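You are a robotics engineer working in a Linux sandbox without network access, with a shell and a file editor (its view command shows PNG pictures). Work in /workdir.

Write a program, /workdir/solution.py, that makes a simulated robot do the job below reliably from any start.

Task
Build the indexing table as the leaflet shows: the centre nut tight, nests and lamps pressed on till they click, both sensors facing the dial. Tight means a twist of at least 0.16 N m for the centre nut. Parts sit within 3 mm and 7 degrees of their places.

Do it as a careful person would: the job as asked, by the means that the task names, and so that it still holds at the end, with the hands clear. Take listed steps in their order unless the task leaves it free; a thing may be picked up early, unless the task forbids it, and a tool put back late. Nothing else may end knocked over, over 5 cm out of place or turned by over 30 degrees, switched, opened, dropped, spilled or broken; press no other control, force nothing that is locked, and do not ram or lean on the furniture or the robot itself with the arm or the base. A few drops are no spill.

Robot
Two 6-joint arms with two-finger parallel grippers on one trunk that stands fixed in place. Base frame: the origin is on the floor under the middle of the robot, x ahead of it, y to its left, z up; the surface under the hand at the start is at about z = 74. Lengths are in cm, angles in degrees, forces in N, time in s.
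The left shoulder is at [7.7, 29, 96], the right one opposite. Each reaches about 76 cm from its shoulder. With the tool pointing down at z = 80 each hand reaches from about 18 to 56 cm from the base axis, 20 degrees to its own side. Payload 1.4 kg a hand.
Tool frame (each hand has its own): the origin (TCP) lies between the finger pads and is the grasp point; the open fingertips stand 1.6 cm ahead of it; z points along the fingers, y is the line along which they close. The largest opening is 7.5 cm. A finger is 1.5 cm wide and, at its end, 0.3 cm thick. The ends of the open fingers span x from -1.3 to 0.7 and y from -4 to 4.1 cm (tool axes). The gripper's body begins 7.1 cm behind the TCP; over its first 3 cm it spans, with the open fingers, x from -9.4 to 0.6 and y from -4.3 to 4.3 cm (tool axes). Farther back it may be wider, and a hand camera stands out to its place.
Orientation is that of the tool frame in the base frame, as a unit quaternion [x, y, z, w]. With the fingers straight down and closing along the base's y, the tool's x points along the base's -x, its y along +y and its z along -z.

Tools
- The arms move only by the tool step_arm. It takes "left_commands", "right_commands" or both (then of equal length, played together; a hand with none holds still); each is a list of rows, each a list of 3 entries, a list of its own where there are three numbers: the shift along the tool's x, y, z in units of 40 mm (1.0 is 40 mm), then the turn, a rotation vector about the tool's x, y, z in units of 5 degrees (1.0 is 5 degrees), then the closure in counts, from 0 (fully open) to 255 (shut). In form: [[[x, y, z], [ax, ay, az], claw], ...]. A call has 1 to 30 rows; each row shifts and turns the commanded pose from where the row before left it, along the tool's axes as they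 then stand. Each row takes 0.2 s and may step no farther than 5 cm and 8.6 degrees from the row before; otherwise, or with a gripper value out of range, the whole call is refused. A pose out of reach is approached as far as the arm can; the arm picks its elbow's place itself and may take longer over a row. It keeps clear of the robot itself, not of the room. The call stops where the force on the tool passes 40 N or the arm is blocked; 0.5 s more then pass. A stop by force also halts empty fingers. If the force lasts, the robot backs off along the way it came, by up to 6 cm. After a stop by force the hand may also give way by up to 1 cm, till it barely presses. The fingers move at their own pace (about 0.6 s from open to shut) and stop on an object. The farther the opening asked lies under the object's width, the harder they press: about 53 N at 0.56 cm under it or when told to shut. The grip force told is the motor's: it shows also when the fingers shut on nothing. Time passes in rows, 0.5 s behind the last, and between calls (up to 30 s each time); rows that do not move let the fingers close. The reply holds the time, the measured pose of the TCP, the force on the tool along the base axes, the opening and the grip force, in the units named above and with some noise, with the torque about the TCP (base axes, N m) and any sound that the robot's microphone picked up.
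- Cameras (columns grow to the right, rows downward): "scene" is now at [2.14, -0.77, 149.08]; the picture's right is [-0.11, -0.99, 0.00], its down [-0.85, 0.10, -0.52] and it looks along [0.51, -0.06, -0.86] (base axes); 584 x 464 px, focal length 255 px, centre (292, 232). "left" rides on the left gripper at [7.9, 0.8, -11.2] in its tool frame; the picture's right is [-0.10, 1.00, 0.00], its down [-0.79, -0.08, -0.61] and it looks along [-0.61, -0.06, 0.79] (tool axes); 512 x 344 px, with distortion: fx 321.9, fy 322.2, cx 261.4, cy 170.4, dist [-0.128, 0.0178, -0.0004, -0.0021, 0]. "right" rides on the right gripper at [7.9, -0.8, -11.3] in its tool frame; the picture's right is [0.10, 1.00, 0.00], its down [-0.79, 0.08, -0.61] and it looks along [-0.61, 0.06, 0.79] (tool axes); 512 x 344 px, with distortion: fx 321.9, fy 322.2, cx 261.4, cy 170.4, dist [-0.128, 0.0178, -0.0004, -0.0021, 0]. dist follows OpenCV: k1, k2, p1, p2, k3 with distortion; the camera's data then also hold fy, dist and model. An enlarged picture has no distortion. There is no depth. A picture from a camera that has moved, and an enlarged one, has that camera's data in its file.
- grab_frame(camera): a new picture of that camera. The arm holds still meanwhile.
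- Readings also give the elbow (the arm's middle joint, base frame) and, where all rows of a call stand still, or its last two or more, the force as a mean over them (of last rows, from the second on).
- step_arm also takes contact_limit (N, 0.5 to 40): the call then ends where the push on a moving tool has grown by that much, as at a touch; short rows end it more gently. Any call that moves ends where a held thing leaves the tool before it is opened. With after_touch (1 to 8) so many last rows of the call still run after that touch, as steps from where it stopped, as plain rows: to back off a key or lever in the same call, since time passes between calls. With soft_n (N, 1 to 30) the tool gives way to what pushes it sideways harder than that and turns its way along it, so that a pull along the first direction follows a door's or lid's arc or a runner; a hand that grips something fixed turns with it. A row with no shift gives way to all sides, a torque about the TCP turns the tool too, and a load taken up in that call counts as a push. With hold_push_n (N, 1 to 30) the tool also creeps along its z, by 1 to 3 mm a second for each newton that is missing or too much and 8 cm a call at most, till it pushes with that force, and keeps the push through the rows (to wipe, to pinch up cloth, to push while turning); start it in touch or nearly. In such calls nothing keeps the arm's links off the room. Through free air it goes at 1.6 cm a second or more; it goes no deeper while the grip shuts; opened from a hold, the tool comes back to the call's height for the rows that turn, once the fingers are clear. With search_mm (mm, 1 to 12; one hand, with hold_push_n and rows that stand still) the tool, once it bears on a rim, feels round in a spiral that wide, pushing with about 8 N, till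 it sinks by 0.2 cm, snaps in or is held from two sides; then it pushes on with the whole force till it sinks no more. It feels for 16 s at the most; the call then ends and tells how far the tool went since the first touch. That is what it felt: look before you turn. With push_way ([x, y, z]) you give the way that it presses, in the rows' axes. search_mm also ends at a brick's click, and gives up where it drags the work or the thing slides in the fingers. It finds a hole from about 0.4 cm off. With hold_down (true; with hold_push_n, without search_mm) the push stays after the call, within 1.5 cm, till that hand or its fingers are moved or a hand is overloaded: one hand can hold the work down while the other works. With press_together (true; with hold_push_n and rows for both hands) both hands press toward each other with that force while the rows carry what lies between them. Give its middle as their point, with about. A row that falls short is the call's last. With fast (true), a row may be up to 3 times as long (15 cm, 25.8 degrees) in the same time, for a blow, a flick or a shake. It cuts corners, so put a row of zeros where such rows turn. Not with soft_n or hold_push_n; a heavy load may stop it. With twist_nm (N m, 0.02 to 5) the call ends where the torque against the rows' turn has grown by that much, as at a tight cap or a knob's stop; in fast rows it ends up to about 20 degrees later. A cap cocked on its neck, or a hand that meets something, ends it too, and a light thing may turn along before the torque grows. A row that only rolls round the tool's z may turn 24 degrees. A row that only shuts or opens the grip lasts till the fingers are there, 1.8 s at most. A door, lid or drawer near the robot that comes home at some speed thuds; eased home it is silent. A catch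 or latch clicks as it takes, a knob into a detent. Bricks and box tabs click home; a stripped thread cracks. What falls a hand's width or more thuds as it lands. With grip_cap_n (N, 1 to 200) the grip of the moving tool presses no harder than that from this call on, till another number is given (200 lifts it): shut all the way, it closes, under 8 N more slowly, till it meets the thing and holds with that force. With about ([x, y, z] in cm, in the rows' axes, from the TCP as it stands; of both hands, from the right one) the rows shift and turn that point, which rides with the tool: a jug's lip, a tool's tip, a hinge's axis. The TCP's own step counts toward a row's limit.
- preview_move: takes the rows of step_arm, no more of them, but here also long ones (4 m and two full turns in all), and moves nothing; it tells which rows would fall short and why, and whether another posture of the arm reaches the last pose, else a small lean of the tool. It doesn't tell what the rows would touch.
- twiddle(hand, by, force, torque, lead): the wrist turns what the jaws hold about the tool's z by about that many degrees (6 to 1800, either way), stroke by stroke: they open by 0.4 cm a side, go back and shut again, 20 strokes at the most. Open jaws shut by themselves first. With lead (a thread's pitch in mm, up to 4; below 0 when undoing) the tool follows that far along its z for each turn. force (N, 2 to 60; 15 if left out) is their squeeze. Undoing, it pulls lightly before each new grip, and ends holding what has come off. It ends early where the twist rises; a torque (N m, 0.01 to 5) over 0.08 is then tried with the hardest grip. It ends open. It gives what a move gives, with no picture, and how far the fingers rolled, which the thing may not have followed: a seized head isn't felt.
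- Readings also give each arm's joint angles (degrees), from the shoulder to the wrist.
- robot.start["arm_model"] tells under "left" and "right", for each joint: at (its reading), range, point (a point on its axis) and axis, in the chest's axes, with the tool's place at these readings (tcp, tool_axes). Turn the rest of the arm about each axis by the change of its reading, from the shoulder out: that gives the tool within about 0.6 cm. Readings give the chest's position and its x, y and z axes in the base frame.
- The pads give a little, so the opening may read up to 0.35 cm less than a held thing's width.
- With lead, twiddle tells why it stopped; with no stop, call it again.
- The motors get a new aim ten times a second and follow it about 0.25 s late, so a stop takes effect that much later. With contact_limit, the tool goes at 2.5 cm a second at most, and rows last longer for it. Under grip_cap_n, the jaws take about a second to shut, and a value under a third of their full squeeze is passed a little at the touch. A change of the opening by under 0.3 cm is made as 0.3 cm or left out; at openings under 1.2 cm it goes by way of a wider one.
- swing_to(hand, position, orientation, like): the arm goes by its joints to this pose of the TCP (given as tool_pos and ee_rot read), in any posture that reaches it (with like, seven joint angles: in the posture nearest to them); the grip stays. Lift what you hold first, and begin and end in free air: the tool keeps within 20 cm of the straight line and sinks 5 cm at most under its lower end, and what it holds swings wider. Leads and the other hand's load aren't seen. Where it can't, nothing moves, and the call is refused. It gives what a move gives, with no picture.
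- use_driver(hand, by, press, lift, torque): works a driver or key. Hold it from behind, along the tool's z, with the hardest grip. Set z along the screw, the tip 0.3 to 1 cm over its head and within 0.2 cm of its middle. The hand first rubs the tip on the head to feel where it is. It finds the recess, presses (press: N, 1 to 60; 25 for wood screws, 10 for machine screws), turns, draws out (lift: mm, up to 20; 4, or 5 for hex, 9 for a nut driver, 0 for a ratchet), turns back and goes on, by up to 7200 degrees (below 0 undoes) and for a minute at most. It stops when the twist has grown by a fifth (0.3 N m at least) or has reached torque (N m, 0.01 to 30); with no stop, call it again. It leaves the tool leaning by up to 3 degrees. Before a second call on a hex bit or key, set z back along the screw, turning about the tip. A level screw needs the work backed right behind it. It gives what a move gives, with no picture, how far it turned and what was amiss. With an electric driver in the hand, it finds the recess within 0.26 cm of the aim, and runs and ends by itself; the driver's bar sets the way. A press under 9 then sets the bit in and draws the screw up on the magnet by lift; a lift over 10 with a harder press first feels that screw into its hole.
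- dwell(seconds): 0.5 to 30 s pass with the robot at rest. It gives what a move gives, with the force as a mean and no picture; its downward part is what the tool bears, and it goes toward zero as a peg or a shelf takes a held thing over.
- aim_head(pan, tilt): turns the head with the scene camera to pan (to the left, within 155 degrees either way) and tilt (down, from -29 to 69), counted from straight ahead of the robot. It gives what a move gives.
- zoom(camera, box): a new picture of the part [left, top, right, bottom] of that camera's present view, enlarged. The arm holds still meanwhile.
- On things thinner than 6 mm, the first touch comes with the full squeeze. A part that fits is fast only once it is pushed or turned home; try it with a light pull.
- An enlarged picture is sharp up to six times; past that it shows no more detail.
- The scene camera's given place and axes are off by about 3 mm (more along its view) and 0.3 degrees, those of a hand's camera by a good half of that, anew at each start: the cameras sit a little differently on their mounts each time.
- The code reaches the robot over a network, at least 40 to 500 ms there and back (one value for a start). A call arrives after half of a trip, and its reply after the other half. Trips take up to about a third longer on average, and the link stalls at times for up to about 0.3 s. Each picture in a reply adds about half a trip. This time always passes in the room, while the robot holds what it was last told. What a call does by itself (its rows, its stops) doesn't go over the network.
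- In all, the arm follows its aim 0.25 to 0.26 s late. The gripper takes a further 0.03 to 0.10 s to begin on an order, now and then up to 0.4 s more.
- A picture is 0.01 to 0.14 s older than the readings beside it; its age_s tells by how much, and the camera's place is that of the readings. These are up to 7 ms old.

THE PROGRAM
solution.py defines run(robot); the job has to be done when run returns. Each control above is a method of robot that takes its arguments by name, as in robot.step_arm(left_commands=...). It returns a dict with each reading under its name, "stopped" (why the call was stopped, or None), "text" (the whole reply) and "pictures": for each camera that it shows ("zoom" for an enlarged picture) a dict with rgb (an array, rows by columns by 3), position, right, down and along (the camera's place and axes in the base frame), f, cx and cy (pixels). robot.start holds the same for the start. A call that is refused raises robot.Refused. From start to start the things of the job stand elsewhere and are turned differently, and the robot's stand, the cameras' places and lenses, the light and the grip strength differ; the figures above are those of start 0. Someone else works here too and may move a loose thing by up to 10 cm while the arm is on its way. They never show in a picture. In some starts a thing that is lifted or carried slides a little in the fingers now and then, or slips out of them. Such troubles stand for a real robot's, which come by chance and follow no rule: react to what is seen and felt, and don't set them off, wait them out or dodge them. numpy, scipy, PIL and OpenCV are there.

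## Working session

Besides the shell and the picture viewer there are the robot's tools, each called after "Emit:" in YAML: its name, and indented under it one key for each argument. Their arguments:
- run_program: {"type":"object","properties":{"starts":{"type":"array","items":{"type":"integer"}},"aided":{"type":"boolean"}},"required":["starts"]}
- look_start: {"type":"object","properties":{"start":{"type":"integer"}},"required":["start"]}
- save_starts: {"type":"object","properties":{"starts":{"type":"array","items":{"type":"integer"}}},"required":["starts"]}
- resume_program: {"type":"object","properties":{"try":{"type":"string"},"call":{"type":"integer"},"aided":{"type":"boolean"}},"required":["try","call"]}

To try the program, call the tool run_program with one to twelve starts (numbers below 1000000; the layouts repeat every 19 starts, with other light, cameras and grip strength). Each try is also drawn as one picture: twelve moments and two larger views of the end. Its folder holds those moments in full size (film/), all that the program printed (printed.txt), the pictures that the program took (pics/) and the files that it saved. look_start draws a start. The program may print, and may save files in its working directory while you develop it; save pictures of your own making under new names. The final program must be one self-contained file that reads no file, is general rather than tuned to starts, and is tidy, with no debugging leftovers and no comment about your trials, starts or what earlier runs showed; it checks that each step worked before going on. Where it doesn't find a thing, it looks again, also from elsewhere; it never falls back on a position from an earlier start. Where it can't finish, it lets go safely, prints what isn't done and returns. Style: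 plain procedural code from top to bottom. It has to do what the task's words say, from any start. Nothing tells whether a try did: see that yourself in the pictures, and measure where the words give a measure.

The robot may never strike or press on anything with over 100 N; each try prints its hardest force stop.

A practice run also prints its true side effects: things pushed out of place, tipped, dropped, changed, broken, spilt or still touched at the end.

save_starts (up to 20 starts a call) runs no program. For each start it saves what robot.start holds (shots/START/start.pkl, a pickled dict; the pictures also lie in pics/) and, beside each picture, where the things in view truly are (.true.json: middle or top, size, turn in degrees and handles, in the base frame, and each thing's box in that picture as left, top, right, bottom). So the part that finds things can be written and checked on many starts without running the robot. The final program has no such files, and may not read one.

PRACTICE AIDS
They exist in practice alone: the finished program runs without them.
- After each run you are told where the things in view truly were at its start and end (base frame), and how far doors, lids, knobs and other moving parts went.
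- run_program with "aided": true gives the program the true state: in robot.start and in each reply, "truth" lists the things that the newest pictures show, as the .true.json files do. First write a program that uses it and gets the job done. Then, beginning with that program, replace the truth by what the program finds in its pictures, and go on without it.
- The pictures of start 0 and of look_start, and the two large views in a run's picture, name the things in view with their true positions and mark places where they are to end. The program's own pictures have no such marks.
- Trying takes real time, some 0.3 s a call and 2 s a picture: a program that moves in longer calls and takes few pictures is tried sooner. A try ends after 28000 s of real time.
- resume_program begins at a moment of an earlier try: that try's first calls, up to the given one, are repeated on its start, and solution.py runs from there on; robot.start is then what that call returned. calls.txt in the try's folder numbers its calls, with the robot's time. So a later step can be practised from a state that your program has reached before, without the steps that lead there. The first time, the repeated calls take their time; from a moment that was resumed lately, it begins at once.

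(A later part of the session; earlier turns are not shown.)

```bash
cd /workdir && cat src/5_arms.py
```

```text
# ---------------------------------------------------------------- the arms

SIDES = {"left": 1, "right": -1}
UPPER_ARM = 26.4
FOREARM = np.array([-6, 0, 24.5])
WRIST = 7.4
HAND = np.array([4.4, 0, 16.63])
FULL_STRETCH = 51.1    # from the shoulder to the wrist; beyond it the arm is too straight to be steered
JOINT_RANGE = np.array([[-145, -88, 2, -88, -88, -118], [145, 118, 175, 88, 88, 118]])
STIFFNESS = np.radians([80, 80, 80, 10, 10, 10])            # N m for each degree that a joint is off its aim
FRICTION = np.array([0.18, 0.7, 0.4, 0.33, 0.27, 0.25])    # how far a moving joint trails its aim
BACKLASH = np.array([0.14, 0, 0, 0, 0.05, 0.05])
SHAKE = np.r_[np.linspace(2.0, 0.45, 12) * (-1) ** np.arange(1, 13), 0]    # in units of friction
OPENING = 7.5
LIGHT_GRIP, FIRM_GRIP = 25, 200
PAD = np.array([0.07, 0, 1.1])     # the middle of the fingertips' pads in the tool frame

# An arm's errors: six joint offsets, a shift of the shoulder, three sags, six of the camera's mount.
USUAL_ERRORS = np.r_[np.zeros(9), 0.2, 0.25, 0.05, np.zeros(6)]
ERROR_SPREAD = np.r_[0.6, 0.6, 0.6, 3, 3, 4, 1, 1, 0.5, [0.12] * 3, [0.12] * 3, [0.17] * 3]


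def shoulder(hand):
    return np.array([6, 30 * SIDES[hand], 96.0])


def forward(hand, joints):
    """The tool's pose at these joint angles; a list of them gives a stack of poses."""
    swing, lift, elbow, pitch, yaw, roll = np.asarray(joints, float).T
    wrist = rot("y", lift + elbow + pitch)
    R = wrist @ rot("x", yaw) @ rot("z", roll)
    place = [2, 0, 0] + rot("y", lift)[..., 2] * UPPER_ARM + rot("y", lift + elbow) @ FOREARM
    return frame(shoulder(hand), rot("z", swing)) @ frame(place + wrist[..., 2] * WRIST + R @ HAND, R)


def inverse(hand, T):
    """The joint angles for a pose or a stack of poses, and how far the arm has to stretch."""
    x, y, z = (T[..., :3, 3] - T[..., :3, :3] @ HAND - shoulder(hand)).T
    swing = np.degrees(np.arctan2(y, x))
    R = rot("z", -swing) @ T[..., :3, :3]
    pitch = np.arctan2(R[..., 0, 2], R[..., 2, 2]) % (2 * np.pi)
    out, up = np.hypot(x, y) - 2 - WRIST * np.sin(pitch), z - WRIST * np.cos(pitch)
    stretch, fore = np.hypot(out, up), norm(FOREARM)
    span = np.clip(stretch, 5, FULL_STRETCH)
    bend = np.arccos((span ** 2 - UPPER_ARM ** 2 - fore ** 2) / (2 * UPPER_ARM * fore))
    lift = np.arctan2(out, up) - np.arctan2(fore * np.sin(bend), UPPER_ARM + fore * np.cos(bend))
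    elbow = bend + np.arctan2(-FOREARM[0], FOREARM[2])
    rest = [lift, elbow, pitch - lift - elbow, -np.arcsin(R[..., 1, 2]), np.arctan2(R[..., 1, 0], R[..., 1, 1])]
    return np.stack([swing, *np.degrees(rest)], -1), stretch


def tool_turn(yaw, tilt):
    """Fingers down and closing level, leaning by tilt toward the bearing yaw."""
    return rot("z", yaw) @ rot("y", -np.asarray(tilt, float)) @ np.diag([-1.0, 1, -1])


def joint_errors(errors, joints):
    """What the true joint angles have beyond the motors': offsets, and sag under the arm's weight."""
    angles = np.radians(np.cumsum(joints[..., 1:4], -1) + [0, -13.8, 0])
    levers = np.cumsum((np.sin(angles) * [2.6, 2.5, 1.5])[..., ::-1], -1)[..., ::-1] - [4, 2.5, 0.4]
    extra = np.zeros(joints.shape)
    extra[..., 1:4] = levers * errors[9:12]
    return errors[:6] + extra


def true_pose(arm, joints, errors):
    return frame(errors[6:9]) @ forward(arm.hand, joints + joint_errors(errors, joints))


def tool_pose(arm):
    return true_pose(arm, arm.motors + arm.slack, arm.errors)


def camera_pose(arm):
    return tool_pose(arm) @ nudged(arm.mount, arm.errors[12:])


def read_pose(hand, reply):
    return frame(reply[hand + "_tool_pos"], Rotation.from_quat(reply[hand + "_ee_rot"]).as_matrix())


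def read_joints(hand, reply):
    """The motors' angles, refined by the finer reading of the tool's pose."""
    told = np.delete(reply[hand + "_joint angles"], 2) - [0, 0, 0, 0, 90, 0]
    joints = told * np.where([1, 0, 0, 0, 1, 1], -SIDES[hand], 1)
    pose, *others = forward(hand, joints + np.vstack([np.zeros(6), 0.1 * np.eye(6)]))
    weights = np.repeat([3, 1], 3)
    slopes = np.array([weights * step_to(pose, other) / 0.1 for other in others])
    miss = weights * step_to(pose, read_pose(hand, reply))
    return joints + np.linalg.solve(slopes @ slopes.T + np.eye(6), slopes @ miss)


def new_arm(hand, start):
    motors, gap = read_joints(hand, start), start[hand + "_finger_gap"]
    mount = inv(read_pose(hand, start)) @ as_view(start["pictures"][hand])["pose"]
    return SimpleNamespace(hand=hand, motors=motors, aim=motors, slack=np.zeros(6), droop=np.zeros(6),
                           mount=mount, body=np.r_[filling(BODY, 1.6), filling(camera_housing(mount), 0.8)],
                           errors=USUAL_ERRORS, sightings=[], gap=gap, asked_gap=gap, gain=1.0, load=None, hold=None)


def take_readings(job, reply):
    for arm in job.arms.values():
        motors = read_joints(arm.hand, reply)
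        arm.slack = np.clip(arm.slack - (motors - arm.motors), -BACKLASH, BACKLASH)
        arm.motors, arm.gap = motors, reply[arm.hand + "_finger_gap"]
        if arm.load is not None:
            heard = str(reply.get("heard"))
            arm.load.clicked = "snap" in heard or (arm.load.clicked and "pop" not in heard)
    return reply


def bearing(arm, joints, push=0.0):
    """How far aims must lie off these joint angles to carry the load and press it down by so many newtons."""
    weight, point = (0, PAD) if arm.load is None else (KINDS[arm.load.kind].weight, arm.hold[:3, 3])
    here, *others = [forward(arm.hand, joints + turn)[..., 2, :] @ np.r_[point, 1]
                     for turn in np.vstack([np.zeros(6), 0.01 * np.eye(6)])]
    levers = (np.stack(others, -1) - here[..., None]) / 100 / np.radians(0.01)
    return arm.droop + (weight - push) * levers / STIFFNESS


def stay(job, arm, joints=None):
    """Tells an arm to be where it is, or at joint angles near by, so that its aim is known."""
    joints = arm.motors if joints is None else joints
    aim = joints + bearing(arm, joints)
    pose, arm.aim = forward(arm.hand, aim), arm.motors
    with suppress(job.robot.Refused):
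        take_readings(job, job.robot.swing_to(hand=arm.hand, position=pose[:3, 3].tolist(),
                                              orientation=Rotation.from_matrix(pose[:3, :3]).as_quat().tolist()))
        arm.aim = aim


def play(job, arm, aims, **options):
    """Plays rows through these joint angles, until they end or are stopped."""
    closure, rows = int(round(255 * (1 - arm.asked_gap / OPENING))), []
    for aim in aims:
        step = step_to(*forward(arm.hand, [arm.aim, aim]))
        count = int(max(norm(step[:3]) / 4.6, norm(step[3:]) / 8)) + 1
        poses = forward(arm.hand, np.linspace(arm.aim, aim, count + 1))
        rows += [[(step[:3] / 4).tolist(), (step[3:] / 5).tolist(), closure] for step in map(step_to, poses, poses[1:])]
        arm.aim = aim
    for first in range(0, len(rows), 30):
        reply = take_readings(job, job.robot.step_arm(**{arm.hand + "_commands": rows[first:first + 30]}, **options))
        if not reply["stopped"] and "out of reach" in reply["text"]:
            reply = dict(reply, stopped="out of reach")
        if reply["stopped"]:
            slipped = "left the tool" in reply["stopped"]
            if slipped:
                arm.load = None
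            stay(job, arm)
            require(not slipped, "it slipped out of the fingers")
            break
    return reply


def paced(arm, aims, pace):
    """Aims along the same way, at most pace apart, with a soft start and end."""
    aims = np.vstack([arm.aim, aims])
    poses = forward(arm.hand, aims)
    steps = np.array(list(map(step_to, poses, poses[1:])))
    effort = np.r_[0, np.cumsum(np.maximum(norm(steps[:, :3]) / pace, norm(steps[:, 3:]) / 7.5) + 1e-6)]
    count = int(np.ceil(effort[-1])) + 1
    speed = np.minimum(np.minimum(np.arange(count), np.arange(count)[::-1]) + 1, 2.0)
    marks = np.cumsum(speed) / speed.sum() * effort[-1]
    return np.array([np.interp(marks, effort, angles) for angles in aims.T]).T


def wanted_angles(arm, poses):
    """Where the motors would have to stand for these poses of the true tool, and the arm's stretch."""
    joints, stretch = inverse(arm.hand, frame(-arm.errors[6:9]) @ np.array(poses))
    return joints - joint_errors(arm.errors, joints), stretch


def motor_angles(arm, poses):
    return np.clip(wanted_angles(arm, poses)[0], *(JOINT_RANGE + [[1], [-1]]))


def leading(arm, poses, push=0.0, share=1.0):
    """Aims that lead the true tool through poses, ahead of each joint by a share of its friction."""
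    goals = motor_angles(arm, poses)
    reached, way, aims = arm.motors + arm.slack, np.zeros(6), []
    for goal in goals:
        moving = np.abs(goal - reached) > 0.05
        reached, way = np.where(moving, goal, reached), np.where(moving, np.sign(goal - reached), way)
        aims.append(reached + way * (share * FRICTION + BACKLASH))
    return aims + bearing(arm, goals, push)


def follow(job, arm, poses, pace=4.0):
    require(not play(job, arm, paced(arm, leading(arm, poses), pace))["stopped"], "the arm met something")


def line(start, end):
    """Poses on the straight way to end, about a centimetre apart."""
    step = step_to(start, end)
    count = int(max(norm(step[:3]), norm(step[3:]) / 4)) + 1
    return [nudged(start, step * share) for share in np.arange(1, count + 1) / count]


def move(job, arm, goal, pace=2.0):
    follow(job, arm, line(tool_pose(arm), goal), pace)


def settle(job, arm, goal, learning=0.0):
    """Moves to a near pose, where a fading shake frees the joints of their friction and play.

    In free air, a share of what the joints then rest off their goal is learnt as their droop.
    """
    joints = motor_angles(arm, goal)
    shake = SHAKE[:, None] * (FRICTION + BACKLASH) * [1, 1, 1, -1, 1, 1]
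    play(job, arm, np.r_[paced(arm, leading(arm, line(tool_pose(arm), goal)), 1.5), joints + bearing(arm, joints) + shake])
    arm.slack = np.zeros(6)
    arm.droop = arm.droop + learning * np.clip(joints - arm.motors, -0.7, 0.7)


def creep(job, arm, goal):
    """Moves to a near pose without passing it, making up bit by bit for what the joints trail."""
    joints = motor_angles(arm, goal)
    play(job, arm, paced(arm, leading(arm, line(tool_pose(arm), goal), share=0.5), 1.0))
    for count in range(6):
        miss = joints - arm.motors - arm.slack
        if norm(tool_pose(arm)[:3, 3] - true_pose(arm, joints, arm.errors)[:3, 3]) < 0.12:
            break
        way, lag = np.sign(miss), arm.aim - bearing(arm, joints) - arm.motors
        lead = way * np.clip(way * lag, 0.5 * FRICTION, 2.2 * FRICTION)
        play(job, arm, [np.where(np.abs(miss) > 0.04, arm.aim - lag + lead + miss, arm.aim)] * 2)


def lower(job, arm, goal, push):
    """A short, slow move that ends pressing down by so many newtons."""
    joints = motor_angles(arm, goal)
    lead = np.clip((joints - arm.motors) / 0.15, -1, 1) * (FRICTION + BACKLASH)
    going = np.linspace(arm.motors, joints, 6)[1:] + lead + bearing(arm, joints)
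    play(job, arm, np.r_[going, np.linspace(going[-1], joints + bearing(arm, joints, push), 4)[1:]])


def set_gap(job, arm, gap, **options):
    arm.asked_gap = min(gap, OPENING)
    play(job, arm, [arm.aim], **options)


# ---------------------------------------------------------------- the gripper and its camera

def hull(corners):
    corners = np.array(corners, float)
    planes = np.unique(ConvexHull(corners).equations.round(6), axis=0)
    return dict(corners=corners, planes=planes, pose=np.eye(4), colour=None)


def box(xs, ys, zs):
    return hull([(x, y, z) for x in xs for y in ys for z in zs])


def finger(side):
    """A finger whose inner face lies at y = 0."""
    sections = [(1.62, -0.45, 0.4, 0.3), (1.42, -0.75, 0.58, 0.35), (-1, -3.1, 0.65, 0.9), (-3.7, -5.8, 0.7, 1.9),
                (-5.3, -7.4, 0.7, 2.5)]
    return hull([(x, side * y, z) for z, back, front, thick in sections for x in (back, front) for y in (0, thick)])


def camera_housing(mount):
    """A cube behind the camera, and its stalk."""
    cube = dict(box((-1.05, 1.05), (-1.05, 1.05), (-2.1, 0)), pose=mount)
    ends = np.array([[0, 0, mount[2, 3] - 0.8], apply(mount, (0, 0, -1))])
    return [cube, hull([end + (0, y, z) for end in ends for y in (-0.6, 0.6) for z in (-0.6, 0.6)])]


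def filling(solids, spacing):
    """Points spread through convex solids."""
    points = []
    for solid in solids:
        corners = apply(solid["pose"], solid["corners"].reshape(-1, 3))
        shares = np.linspace(0, 1, int(norm(np.ptp(corners, axis=0)) / spacing) + 2)[:, None, None, None]
        points.append((corners[:, None] * (1 - shares) + corners[None] * shares).reshape(-1, 3))
    points = np.vstack(points)
    return points[np.unique(np.round(points / spacing), axis=0, return_index=True)[1]]


FINGERS = {side: finger(side) for side in (1, -1)}
BODY = [box((-9.4, 0.7), (-5.5, 5.5), (-7.1, -5.3)), box((-9.4, 0.7), (-4.5, 4.5), (-21, -7.1))]
FINGER_POINTS = filling([FINGERS[1]], 0.6)
SIGHT_LINE = np.vstack([np.linspace((7.9, 0, -11.2), (1.2, y, -0.5), 14) for y in (-1, 0, 1)])


def fingers_at(gap):
    return [dict(FINGERS[side], pose=flat(y=side * gap / 2)) for side in (1, -1)]


def finger_points(gap):
    points = FINGER_POINTS + [0, gap / 2, 0]
    return np.r_[points, points * [1, -1, 1]]


def in_the_way(arm):
    """The solids of a hand that hide things from its camera: the fingers, their carriage and what they hold."""
    solids = fingers_at(arm.gap) + BODY[:1]
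    if arm.load is not None:
        solids += placed(KINDS[arm.load.kind].model, arm.hold)
    return placed(solids, tool_pose(arm))


def hand_view(job, arm, middle=None, radius=None):
    """A picture of the hand's camera: all of it, or enlarged round a ball."""
    wide = job.wide[arm.hand]
    size = np.array(wide["rgb"].shape[1::-1], float)
    centre, half = size / 2, size / 2
    if middle is not None:
        view = dict(wide, pose=camera_pose(arm))
        half = half * np.clip(radius * wide["f"] / norm(middle - view["pose"][:3, 3]) / half[1], 0.25, 1)
        centre = np.clip(project(view, middle), half, size - half)
    picture = job.robot.zoom(camera=arm.hand, box=np.r_[centre - half, centre + half].tolist())["pictures"]["zoom"]
    return dict(as_view(picture, arm.gain), pose=camera_pose(arm))


def note_sighting(job, arm, found):
    """Keeps a fit of the base plate for the arm's calibration."""
    scatter = np.linalg.inv(found["info"] + 1e-3 * np.eye(6)) + np.diag(np.repeat([0.04, 0.08], 3) ** 2)
    arm.sightings.append((arm.motors + arm.slack, inv(camera_pose(arm)) @ found["pose"],
                          np.linalg.inv(np.linalg.cholesky(scatter))))


def calibrate(job, arm):
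    """Fits the arm's errors to all its sightings of the base plate."""
    joints, seen, weights = map(np.array, zip(*arm.sightings))

    def residuals(errors):
        miss = inv(job.base) @ true_pose(arm, joints, errors) @ nudged(arm.mount, errors[12:]) @ seen
        steps = np.c_[miss[:, :3, 3], np.degrees(Rotation.from_matrix(miss[:, :3, :3]).as_rotvec())]
        return np.r_[(weights @ steps[..., None]).ravel(), (errors - USUAL_ERRORS) / ERROR_SPREAD]

    arm.errors = least_squares(residuals, arm.errors, loss="soft_l1", f_scale=2, x_scale=ERROR_SPREAD).x
```

```bash
cd /workdir && cat src/6_plan.py src/7_steps.py src/9_job.py
```

```text
# ---------------------------------------------------------------- keeping clear and choosing grips

CELL = 0.25
GRID_CORNER = np.array([-20, -110.0])
GRID_SHAPE = (880, 520)
TRUNK = [prism(rectangle(36, 110), 0, 85, None)]

# Grips: the tool's tilt, how high the part is taken (0 to 1), and how far short of its middle.
GRIP_TILTS, GRIP_HEIGHTS, GRIP_SHORTS = np.transpose(
    [(tilt, height, 0) for tilt in np.r_[-40, -35, -30:0:10, 0:30:5, 30:45:2.5, 45:56:5] for height in (0, 0.5, 1)]
    + [(tilt, height, short) for tilt in np.r_[42:67:1.5]
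       for height, short in ((0.5, 0), (1, 0), (0.5, 0.3), (1, 0.3), (0.5, 0.6), (1, 0.6), (0.5, 0.9), (1, 0.9), (1, 1.2))]
    + [(way * tilt, 0, 0) for tilt in range(70, 111, 10) for way in (1, -1)])
FROM_THE_SIDE = np.abs(GRIP_TILTS) >= 70    # grips on the middle of a part that has fallen over
BEARING_STEP = 5
BEARINGS = np.arange(0, 360, BEARING_STEP)
JAW_PLAY = 1.6      # how much wider than a part the jaws stand while they go round it
HOVER = 3.0
AWKWARD = 15        # the cost from which on a plan is a last resort
TALLEST = 7.2       # of the loose parts: an empty hand travels above them, wherever they stand


def solids_of(parts):
    return [solid for part in parts if part.pose is not None for solid in placed(KINDS[part.kind].model, part.pose)]


def scenery(job, *without):
    """The solids of the base plate and of all parts that lie somewhere."""
    return placed(BASE, job.base) + solids_of(part for part in job.parts if all(part is not other for other in without))


def height_map(job, solids):
    """The height over each cell of the bench of the leaflet, the robot's trunk and these solids."""
    stairs = [prism(rectangle(2, 43), 0, min(3.4 * (i + 1), 27), None, flat(2 * i + 0.7)) for i in range(9)]
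    shapes = [(apply(solid["pose"], solid["corners"]), solid["planes"] is not None)
              for solid in solids + placed(stairs, job.leaflet) + TRUNK]
    ground = np.full(GRID_SHAPE, BENCH_Z, np.float32)
    for corners, convex in sorted(shapes, key=lambda shape: shape[0][..., 2].max()):
        paint(ground, (corners[..., :2] - GRID_CORNER) / CELL, float(corners[..., 2].max()), convex)
    return ground


def widened(ground, margin):
    size = 2 * int(round(margin / CELL)) + 1
    return cv2.dilate(ground, cv2.getStructuringElement(cv2.MORPH_ELLIPSE, (size, size)))


def grounds_of(job, solids):
    """Height maps of some solids with a tight, a roomy and a wide margin."""
    ground = height_map(job, solids)
    return [widened(ground, margin) for margin in (0.25, 0.9, 2.0)]


def headroom(ground, poses, points):
    """For each pose, the least height of the points over the ground."""
    to_cells = (np.diag([1 / CELL, 1 / CELL, 1, 1]) @ flat(*(CELL / 2 - GRID_CORNER)) @ poses)[:, :3].astype(np.float32)
    points, rooms = np.c_[points, np.ones(len(points))].T.astype(np.float32), [np.zeros(0)]
    for first in range(0, len(poses), 100):
        x, y, z = (to_cells[first:first + 100, axis] @ points for axis in range(3))
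        cells = np.clip(y, 0, GRID_SHAPE[0] - 1).astype(np.int32) * GRID_SHAPE[1]
        cells += np.clip(x, 0, GRID_SHAPE[1] - 1).astype(np.int32)
        rooms.append((z - ground.take(cells)).min(1))
    return np.concatenate(rooms)


def travel(job, arm, goal):
    """Takes the tool to a pose: straight up, across just over all that is in the way, straight down."""
    start = tool_pose(arm)
    ends = motor_angles(arm, [start, goal])
    poses = true_pose(arm, np.linspace(*ends, int(np.abs(ends[1] - ends[0]).max() / 1.5) + 2), arm.errors)
    points = np.r_[finger_points(arm.gap), finger_points(max(arm.gap, arm.asked_gap)), arm.body]
    ground = widened(height_map(job, scenery(job)), 2.5)
    if arm.load is None:
        ground = np.maximum(ground, BENCH_Z + TALLEST)
    else:
        points = np.r_[points, apply(arm.hold, KINDS[arm.load.kind].corners)]
    lift = np.maximum(0, 2.2 - headroom(ground, poses, points))
    heights = maximum_filter1d(poses[:, 2, 3] + lift, 5, mode="nearest")
    poses[:, 2, 3] = np.minimum(np.maximum.accumulate(heights), np.maximum.accumulate(heights[::-1])[::-1])
    for leg in (line(start, poses[0]), poses, line(poses[-1], goal)):
        if len(leg) > 1:
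            follow(job, arm, leg, 4.0 if arm.load is None else 3.0)


def grips_of(kind):
    """Tool poses in a part's frame: a row for each tilt and height, a column for each bearing."""
    R = tool_turn(BEARINGS[None], GRIP_TILTS[:, None])
    pad = R @ PAD + GRIP_SHORTS[:, None, None] * rot("z", BEARINGS)[..., 0]
    lowest = (R @ FINGERS[1]["corners"].T)[..., 2, :].min(-1)
    tips = KINDS[kind].tips[0] + GRIP_HEIGHTS[:, None] * min(np.ptp(KINDS[kind].tips), 1.2)
    heights = np.where(FROM_THE_SIDE[:, None], KINDS[kind].height / 2 - pad[..., 2], tips - lowest)
    return frame(np.stack([-pad[..., 0], -pad[..., 1], heights], -1), R)


def strain(arm, poses):
    """A cost that grows toward the limits of the arm, and is infinite at them."""
    joints, stretch = wanted_angles(arm, poses)
    room = np.minimum(joints - JOINT_RANGE[0], JOINT_RANGE[1] - joints)
    room = np.c_[room - 4, (FULL_STRETCH - stretch) * 5]
    cost = 1.5 * (np.maximum(0, 1 - room / 15) ** 2).sum(1)
    return cost + np.select([room.min(1) < -1.5, room.min(1) < 0], [np.inf, AWKWARD])


def pose_costs(arm, kind, poses, grounds, rise):
    """How awkward each tool pose is for gripping a part or letting it go, coming from so far above."""
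    tilt, slant = -np.degrees(np.arcsin(np.clip(poses[:, 2, :2], -1, 1))).T
    cost = np.maximum(strain(arm, poses), strain(arm, raised(poses, rise))) + (tilt / np.where(tilt < 0, 25, 45)) ** 2
    cost += np.where((np.abs(slant) < 25) & (poses[:, 2, 2] < 0), (slant / 10) ** 2, np.inf)
    usable = np.flatnonzero(np.isfinite(cost))
    tight, roomy, wide = grounds
    fingers = np.r_[finger_points(KINDS[kind].width), finger_points(KINDS[kind].width + JAW_PLAY)]
    for ground, points, needed, penalty in ((tight, fingers, -0.1, np.inf), (tight, arm.body, 0, np.inf),
                                            (tight, fingers, 0.05, AWKWARD), (roomy, arm.body, 0.3, AWKWARD),
                                            (roomy, fingers, 0.05, 0.6), (wide, arm.body, 0.7, 0.6),
                                            (wide, arm.body, 2.0, 0.4), (tight, SIGHT_LINE, 0, 1.5)):
        cost[usable[headroom(ground, poses[usable], points) < needed]] += penalty
        usable = usable[np.isfinite(cost[usable])]
    return cost


def grip_costs(arm, kind, pose, grounds, rise=HOVER):
    poses = (pose @ grips_of(kind)).reshape(-1, 4, 4)
    costs = pose_costs(arm, kind, poses, grounds, rise).reshape(-1, len(BEARINGS))
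    return costs + (0.6 * GRIP_HEIGHTS + 2 * GRIP_SHORTS + 3 * GRIP_SHORTS ** 2 + 2 * AWKWARD * (GRIP_SHORTS > 1))[:, None]


def askew(kind, most=0):
    """For each bearing, a cost for how far the jaws stand off the part's flats."""
    flats = KINDS[kind].flats
    angle = np.abs(wrapped(BEARINGS, flats)) if flats else np.zeros(len(BEARINGS))
    return np.where(angle > most, np.inf, angle / 10 + (angle / 15) ** 2)


def shunned(part, hand):
    """For each grip, a cost for being like one with which this hand has failed at this part."""
    return sum((np.abs(GRIP_TILTS - GRIP_TILTS[row]) < 8)[:, None] + 1.0 * (np.abs(wrapped(BEARINGS - BEARINGS[column])) < 20)
               for side, row, column in part.failures if side == hand)


def turns_of(kind):
    """The angles by which a part can be turned and look the same."""
    return np.arange(0, 360, KINDS[kind].turn or BEARING_STEP)


def onward_costs(kind, at_end):
    """For each grip, the least cost at the end of a carry, however the part is turned there."""
    return np.min([np.roll(at_end, turn // BEARING_STEP, 1) for turn in turns_of(kind)], 0)


def free_spots(job, part):
    """Clear places on the bench, near the robot, where a part can be put down and gripped anew."""
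    radius = KINDS[part.kind].radius
    ground = height_map(job, scenery(job, part))
    room = cv2.distanceTransform((ground <= BENCH_Z).astype(np.uint8), cv2.DIST_L2, 5) * CELL - radius
    rows, columns = np.mgrid[0:GRID_SHAPE[0]:4, 0:GRID_SHAPE[1]:4].reshape(2, -1)
    spots = np.c_[np.c_[columns, rows] * CELL + GRID_CORNER, np.full(len(rows), BENCH_Z)]
    edge = (np.array([32.5, 65]) - np.abs(apply(inv(job.bench), spots)[:, :2])).min(1)
    usable = (edge > radius + 2.5) & (room[rows, columns] > 1.5)
    spots, cramped = spots[usable], 4 * np.maximum(0, 5 - room[rows, columns][usable])
    left, right = (np.abs(norm(spots[:, :2] - shoulder(hand)[:2]) - 40) for hand in SIDES)
    chosen = []
    for away in (np.maximum(left, right), left, right, left, right):
        chosen.append(spots[(away + cramped).argmin()])
        cramped = cramped + 100 * (norm(spots - chosen[-1]) < 8)
    return chosen


def seat_costs(job, step, grounds):
    """For each hand, the cost of each grip for putting a step's part on its seat."""
    costs = {}
    for hand, arm in job.arms.items():
        cost = grip_costs(arm, step.kind, seat_of(job, step), grounds, step.rise + HOVER) + askew(step.kind)
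        if step.fasten == "screw":
            cost = maximum_filter1d(cost, 100 // BEARING_STEP + 1, axis=1, mode="wrap")
        lever = (np.maximum(0, GRIP_TILTS - (28 if step.fasten else 35)) / 7) ** 2
        costs[hand] = onward_costs(step.kind, cost) + np.where((GRIP_SHORTS > 0) | FROM_THE_SIDE, np.inf, lever)[:, None]
    return costs


def cheapest(plans):
    return min(plans, key=lambda plan: plan.cost)


def plan_carry(job, part, step=None, solids=None):
    """Chooses a hand and a grip that take a part to a step's seat, or to a spot from where that works.

    Without a step it goes to a spot. A part that has fallen over may first have to be laid
    another way round. The plan's cost is infinite where nothing works.
    """
    kind, grips, plans = part.kind, grips_of(part.kind), []
    grounds = grounds_of(job, scenery(job, part) if solids is None else solids)
    seated = seat_costs(job, step, grounds) if step else dict.fromkeys(SIDES, 0)

    def costs_at(pose):
        return {hand: grip_costs(arm, kind, pose, grounds) + shunned(part, hand) for hand, arm in job.arms.items()}

    def least(costs, onward):
        return min((costs[hand] + askew(kind) + onward[hand]).min() for hand in SIDES)

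    def consider(onward, spot, extra, off_flats=0):
        for hand in SIDES:
            costs = here[hand] + askew(kind, off_flats) + onward[hand] + extra
            best = np.unravel_index(costs.argmin(), costs.shape)
            plans.append(SimpleNamespace(cost=costs[best], arm=job.arms[hand], part=part, grip=grips[best], spot=spot,
                                         choice=(hand, *best)))

    def consider_spot(spot, costs, extra):
        consider({hand: onward_costs(kind, costs[hand]) for hand in SIDES}, spot, extra + 1.5 * (part.moves + 1), 30)

    here = costs_at(part.pose)
    consider(seated, None, 0 if step else np.inf)
    for spot in free_spots(job, part) if cheapest(plans).cost > 2.5 else ():
        there = costs_at(flat(*spot))
        for yaw in yaws_of(kind):
            turned = {hand: np.roll(there[hand], -yaw // BEARING_STEP, 1) for hand in SIDES}
            consider_spot(flat(*spot, yaw), turned, least(turned, seated))
        upright = {hand: there[hand].min(1, keepdims=True) for hand in SIDES}
        for rest in ways_to_lie(kind, 45) if lean_of(part.pose) > 40 else ():
            rest = frame(spot + [0, 0, KINDS[kind].width / 2], rest) @ flat(z=-KINDS[kind].height / 2)
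            lying = costs_at(rest)
            consider_spot(rest, lying, least(lying, upright) + 5)
    return cheapest(plans)


def turn_costs(job, arm, place, turns, rise):
    """How awkward it is to set the held part at a place, for each of these turns."""
    poses = place @ frame(R=rot("z", turns)) @ inv(arm.hold)
    return pose_costs(arm, arm.load.kind, poses, grounds_of(job, scenery(job)), rise + HOVER)


# ---------------------------------------------------------------- the steps of the leaflet

THREAD_LENGTH = 0.7
THREAD_PITCH = 0.125


def leaflet_steps():
    """Each step: the kind of part, the step that it sits on (None: the base plate), its pose on
    that, how far it slides down, how it is fastened, and how high it rests until then."""
    def step(name, kind, on, seat, rise, fasten=None, rest=0.0):
        return SimpleNamespace(name=name, kind=kind, on=on, seat=seat, rise=rise, fasten=fasten, rest=rest,
                               part=None, yaw=0.0)

    steps = [step("tall bush", "tall bush", None, flat(), 7.7),
             step("short bush", "short bush", None, flat(0, -7), 3.3),
             step("crank", "crank", None, flat(0, -7, 1.2, -90), 2.1),
             step("star wheel", "star wheel", None, flat(z=1.8), 5.9),
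             step("dial", "dial", "star wheel", flat(z=2.6), 3.3),
             step("centre nut", "nut", None, flat(z=6.7), 1.0, "screw", THREAD_LENGTH)]
    stations = {"blue": 90, "green": 0, "yellow": -90, "red": 180}
    steps += [step("nest for " + shade, "nest", "dial", flat(yaw=yaw) @ flat(5.35, 0, 0.6), 0.6, "click")
              for shade, yaw in stations.items()]
    steps += [step(shade + " workpiece", shade + " workpiece", "nest for " + shade, flat(z=1.05), 0.85)
              for shade in stations]
    posts = {"far": flat(9.6, 0, 0, 180), "left": flat(0, 9.6, 0, -90)}
    steps += [step(side + " post", "post", None, seat, 1.5) for side, seat in posts.items()]
    steps += [step(side + " sensor", "sensor", side + " post", flat(z=6.2), 1.0) for side in posts]
    steps += [step("green lamp", "green lamp", None, flat(8.5, -12.5, 1.4), 0.7, "click", 0.42),
              step("red lamp", "red lamp", "green lamp", flat(z=3.25), 0.75, "click", 0.42)]
    return {entry.name: entry for entry in steps}


def seat_of(job, step):
    """The pose that a step's part is to have; what it sits on may be turned within its play."""
    below = job.steps.get(step.on)
    return (seat_of(job, below) @ flat(yaw=below.yaw) if below else job.base) @ step.seat


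def done_steps(job):
    return [step for step in job.steps.values() if step.part is not None]


def next_step(job):
    return next((step for step in job.steps.values() if step.part is None), None)


def loose_parts(job, kind=None):
    return [part for part in job.parts if kind in (None, part.kind) and part.pose is not None
            and all(part is not step.part for step in job.steps.values())]


def restack(job):
    for step in done_steps(job):
        step.part.pose = seat_of(job, step) @ flat(yaw=step.yaw)


def rides_on(job, step, carrier):
    return step is carrier or (step.on is not None and rides_on(job, job.steps[step.on], carrier))


# ---------------------------------------------------------------- the job

def carry(job, plan, step):
    log('CARRY', plan.part.kind, '->', step.name if plan.spot is None else (plan.spot[:2, 3], round(lean_of(plan.spot))), plan.arm.hand, 'tilt', GRIP_TILTS[plan.choice[1]], 'short', GRIP_SHORTS[plan.choice[1]], 'cost', plan.cost, 'from', plan.part.pose[:3, 3], 'lean', round(lean_of(plan.part.pose)))
    for arm in job.arms.values():
        if arm is not plan.arm:
            park(job, arm)
    plan.part.failures.append(plan.choice)
    pick_up(job, plan.arm, plan.part, plan.grip)
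    if plan.arm.load is not None and plan.spot is None:
        put_on(job, plan.arm, step)
    elif plan.arm.load is not None:
        put_down(job, plan.arm, plan.spot)
    plan.part.failures.pop()


def best_plan(job, parts, step):
    """A plan that gets one of these parts on its way, or clears away a neighbour that makes this awkward."""
    plan = cheapest(plan_carry(job, part, step) for part in parts)
    part, limit = plan.part, max(AWKWARD, plan.cost - AWKWARD / 2)
    others = [other for other in loose_parts(job) if other is not part and other.moves < 3]
    others = sorted(others, key=lambda other: norm(other.pose[:2, 3] - part.pose[:2, 3]))[:5]
    groups = [[other] for other in others] + [others[:count] for count in range(2, len(others) + 1)]
    for group in groups if plan.cost > AWKWARD else ():
        if plan_carry(job, part, step, scenery(job, part, *group)).cost < limit:
            easier = cheapest(plan_carry(job, other) for other in group)
            if easier.cost < limit:
                return easier
    return plan


def shut_in(job, part):
    """Whether a part will be much more awkward to take once the steps before its own are done."""
    steps = list(job.steps.values())
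    last = max(index for index, step in enumerate(steps) if step.kind == part.kind)
    built = [SimpleNamespace(kind=step.kind, pose=seat_of(job, step)) for step in steps[:last]]
    costs = []
    for parts in (built, []):
        grounds = grounds_of(job, placed(BASE, job.base) + solids_of(parts))
        costs.append(min((grip_costs(arm, part.kind, part.pose, grounds) + askew(part.kind, 30)).min() for arm in job.arms.values()))
    return costs[0] > min(costs[1] + 1.6, AWKWARD)


def next_plan(job, step):
    """What to carry next: a part that the table would shut in, else the step's own or what blocks it."""
    for part in loose_parts(job) if not done_steps(job) else ():
        if part.moves < 2 and shut_in(job, part):
            plan = best_plan(job, [part], None)
            if np.isfinite(plan.cost):
                return plan
    parts = loose_parts(job, step.kind)
    require(parts, "it is not in sight")
    plan = best_plan(job, parts, step)
    require(np.isfinite(plan.cost), "no hand gets at it")
    return plan


def clear_hands(job):
    """After a setback: lets go of what is stuck, puts down what else is held, and frees the fingers."""
    for arm in job.arms.values():
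        if arm.load is not None and holds_fast(job, arm):
            arm.load.astray = True
            let_go(job, arm)
        spots = [] if arm.load is None else [flat(*spot) for spot in free_spots(job, arm.load)]
        spots.sort(key=lambda spot: turn_costs(job, arm, spot, turns_of(arm.load.kind), 0).min())
        for spot in spots:
            if arm.load is not None:
                with suppress(RuntimeError, job.robot.Refused):
                    put_down(job, arm, spot)
        arm.load = None
        set_gap(job, arm, arm.asked_gap or arm.gap + JAW_PLAY)


def work(job):
    """Does the steps in their order. It looks round first, after each setback and when all is built."""
    setbacks, stale = Counter(), True
    for _ in range(150):
        step = next_step(job)
        try:
            if stale:
                clear_hands(job)
                look_round(job)
            elif step:
                carry(job, next_plan(job, step), step)
            else:
                return
            stale = step is not None and next_step(job) is None
        except (RuntimeError, job.robot.Refused) as trouble:
            name = step.name if step else "last look"
            print(f"{name}: {trouble}")
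            log('TROUBLE', name, trouble); shot(job, 'trouble%d' % _N[1])
            setbacks[name], stale = setbacks[name] + 1, True
            if setbacks[name] > 6:
                return


def new_job(robot):
    steps = leaflet_steps()
    parts = [SimpleNamespace(kind=step.kind, pose=None, astray=False, clicked=False, moves=0, failures=[])
             for step in steps.values()]
    job = SimpleNamespace(robot=robot, base=None, steps=steps, parts=parts,
                          arms={hand: new_arm(hand, robot.start) for hand in SIDES},
                          wide={hand: as_view(robot.start["pictures"][hand]) for hand in SIDES})
    for arm in job.arms.values():
        stay(job, arm)
    return job


def run(robot):
    job = new_job(robot)
    work(job)
    for _ in range(2):
        with suppress(RuntimeError, robot.Refused):
            clear_hands(job)
            for arm in job.arms.values():
                park(job, arm)
    undone = [step.name for step in job.steps.values() if step.part is None]
    print("Not done: " + ", ".join(undone) if undone else "The indexing table is built.")
```

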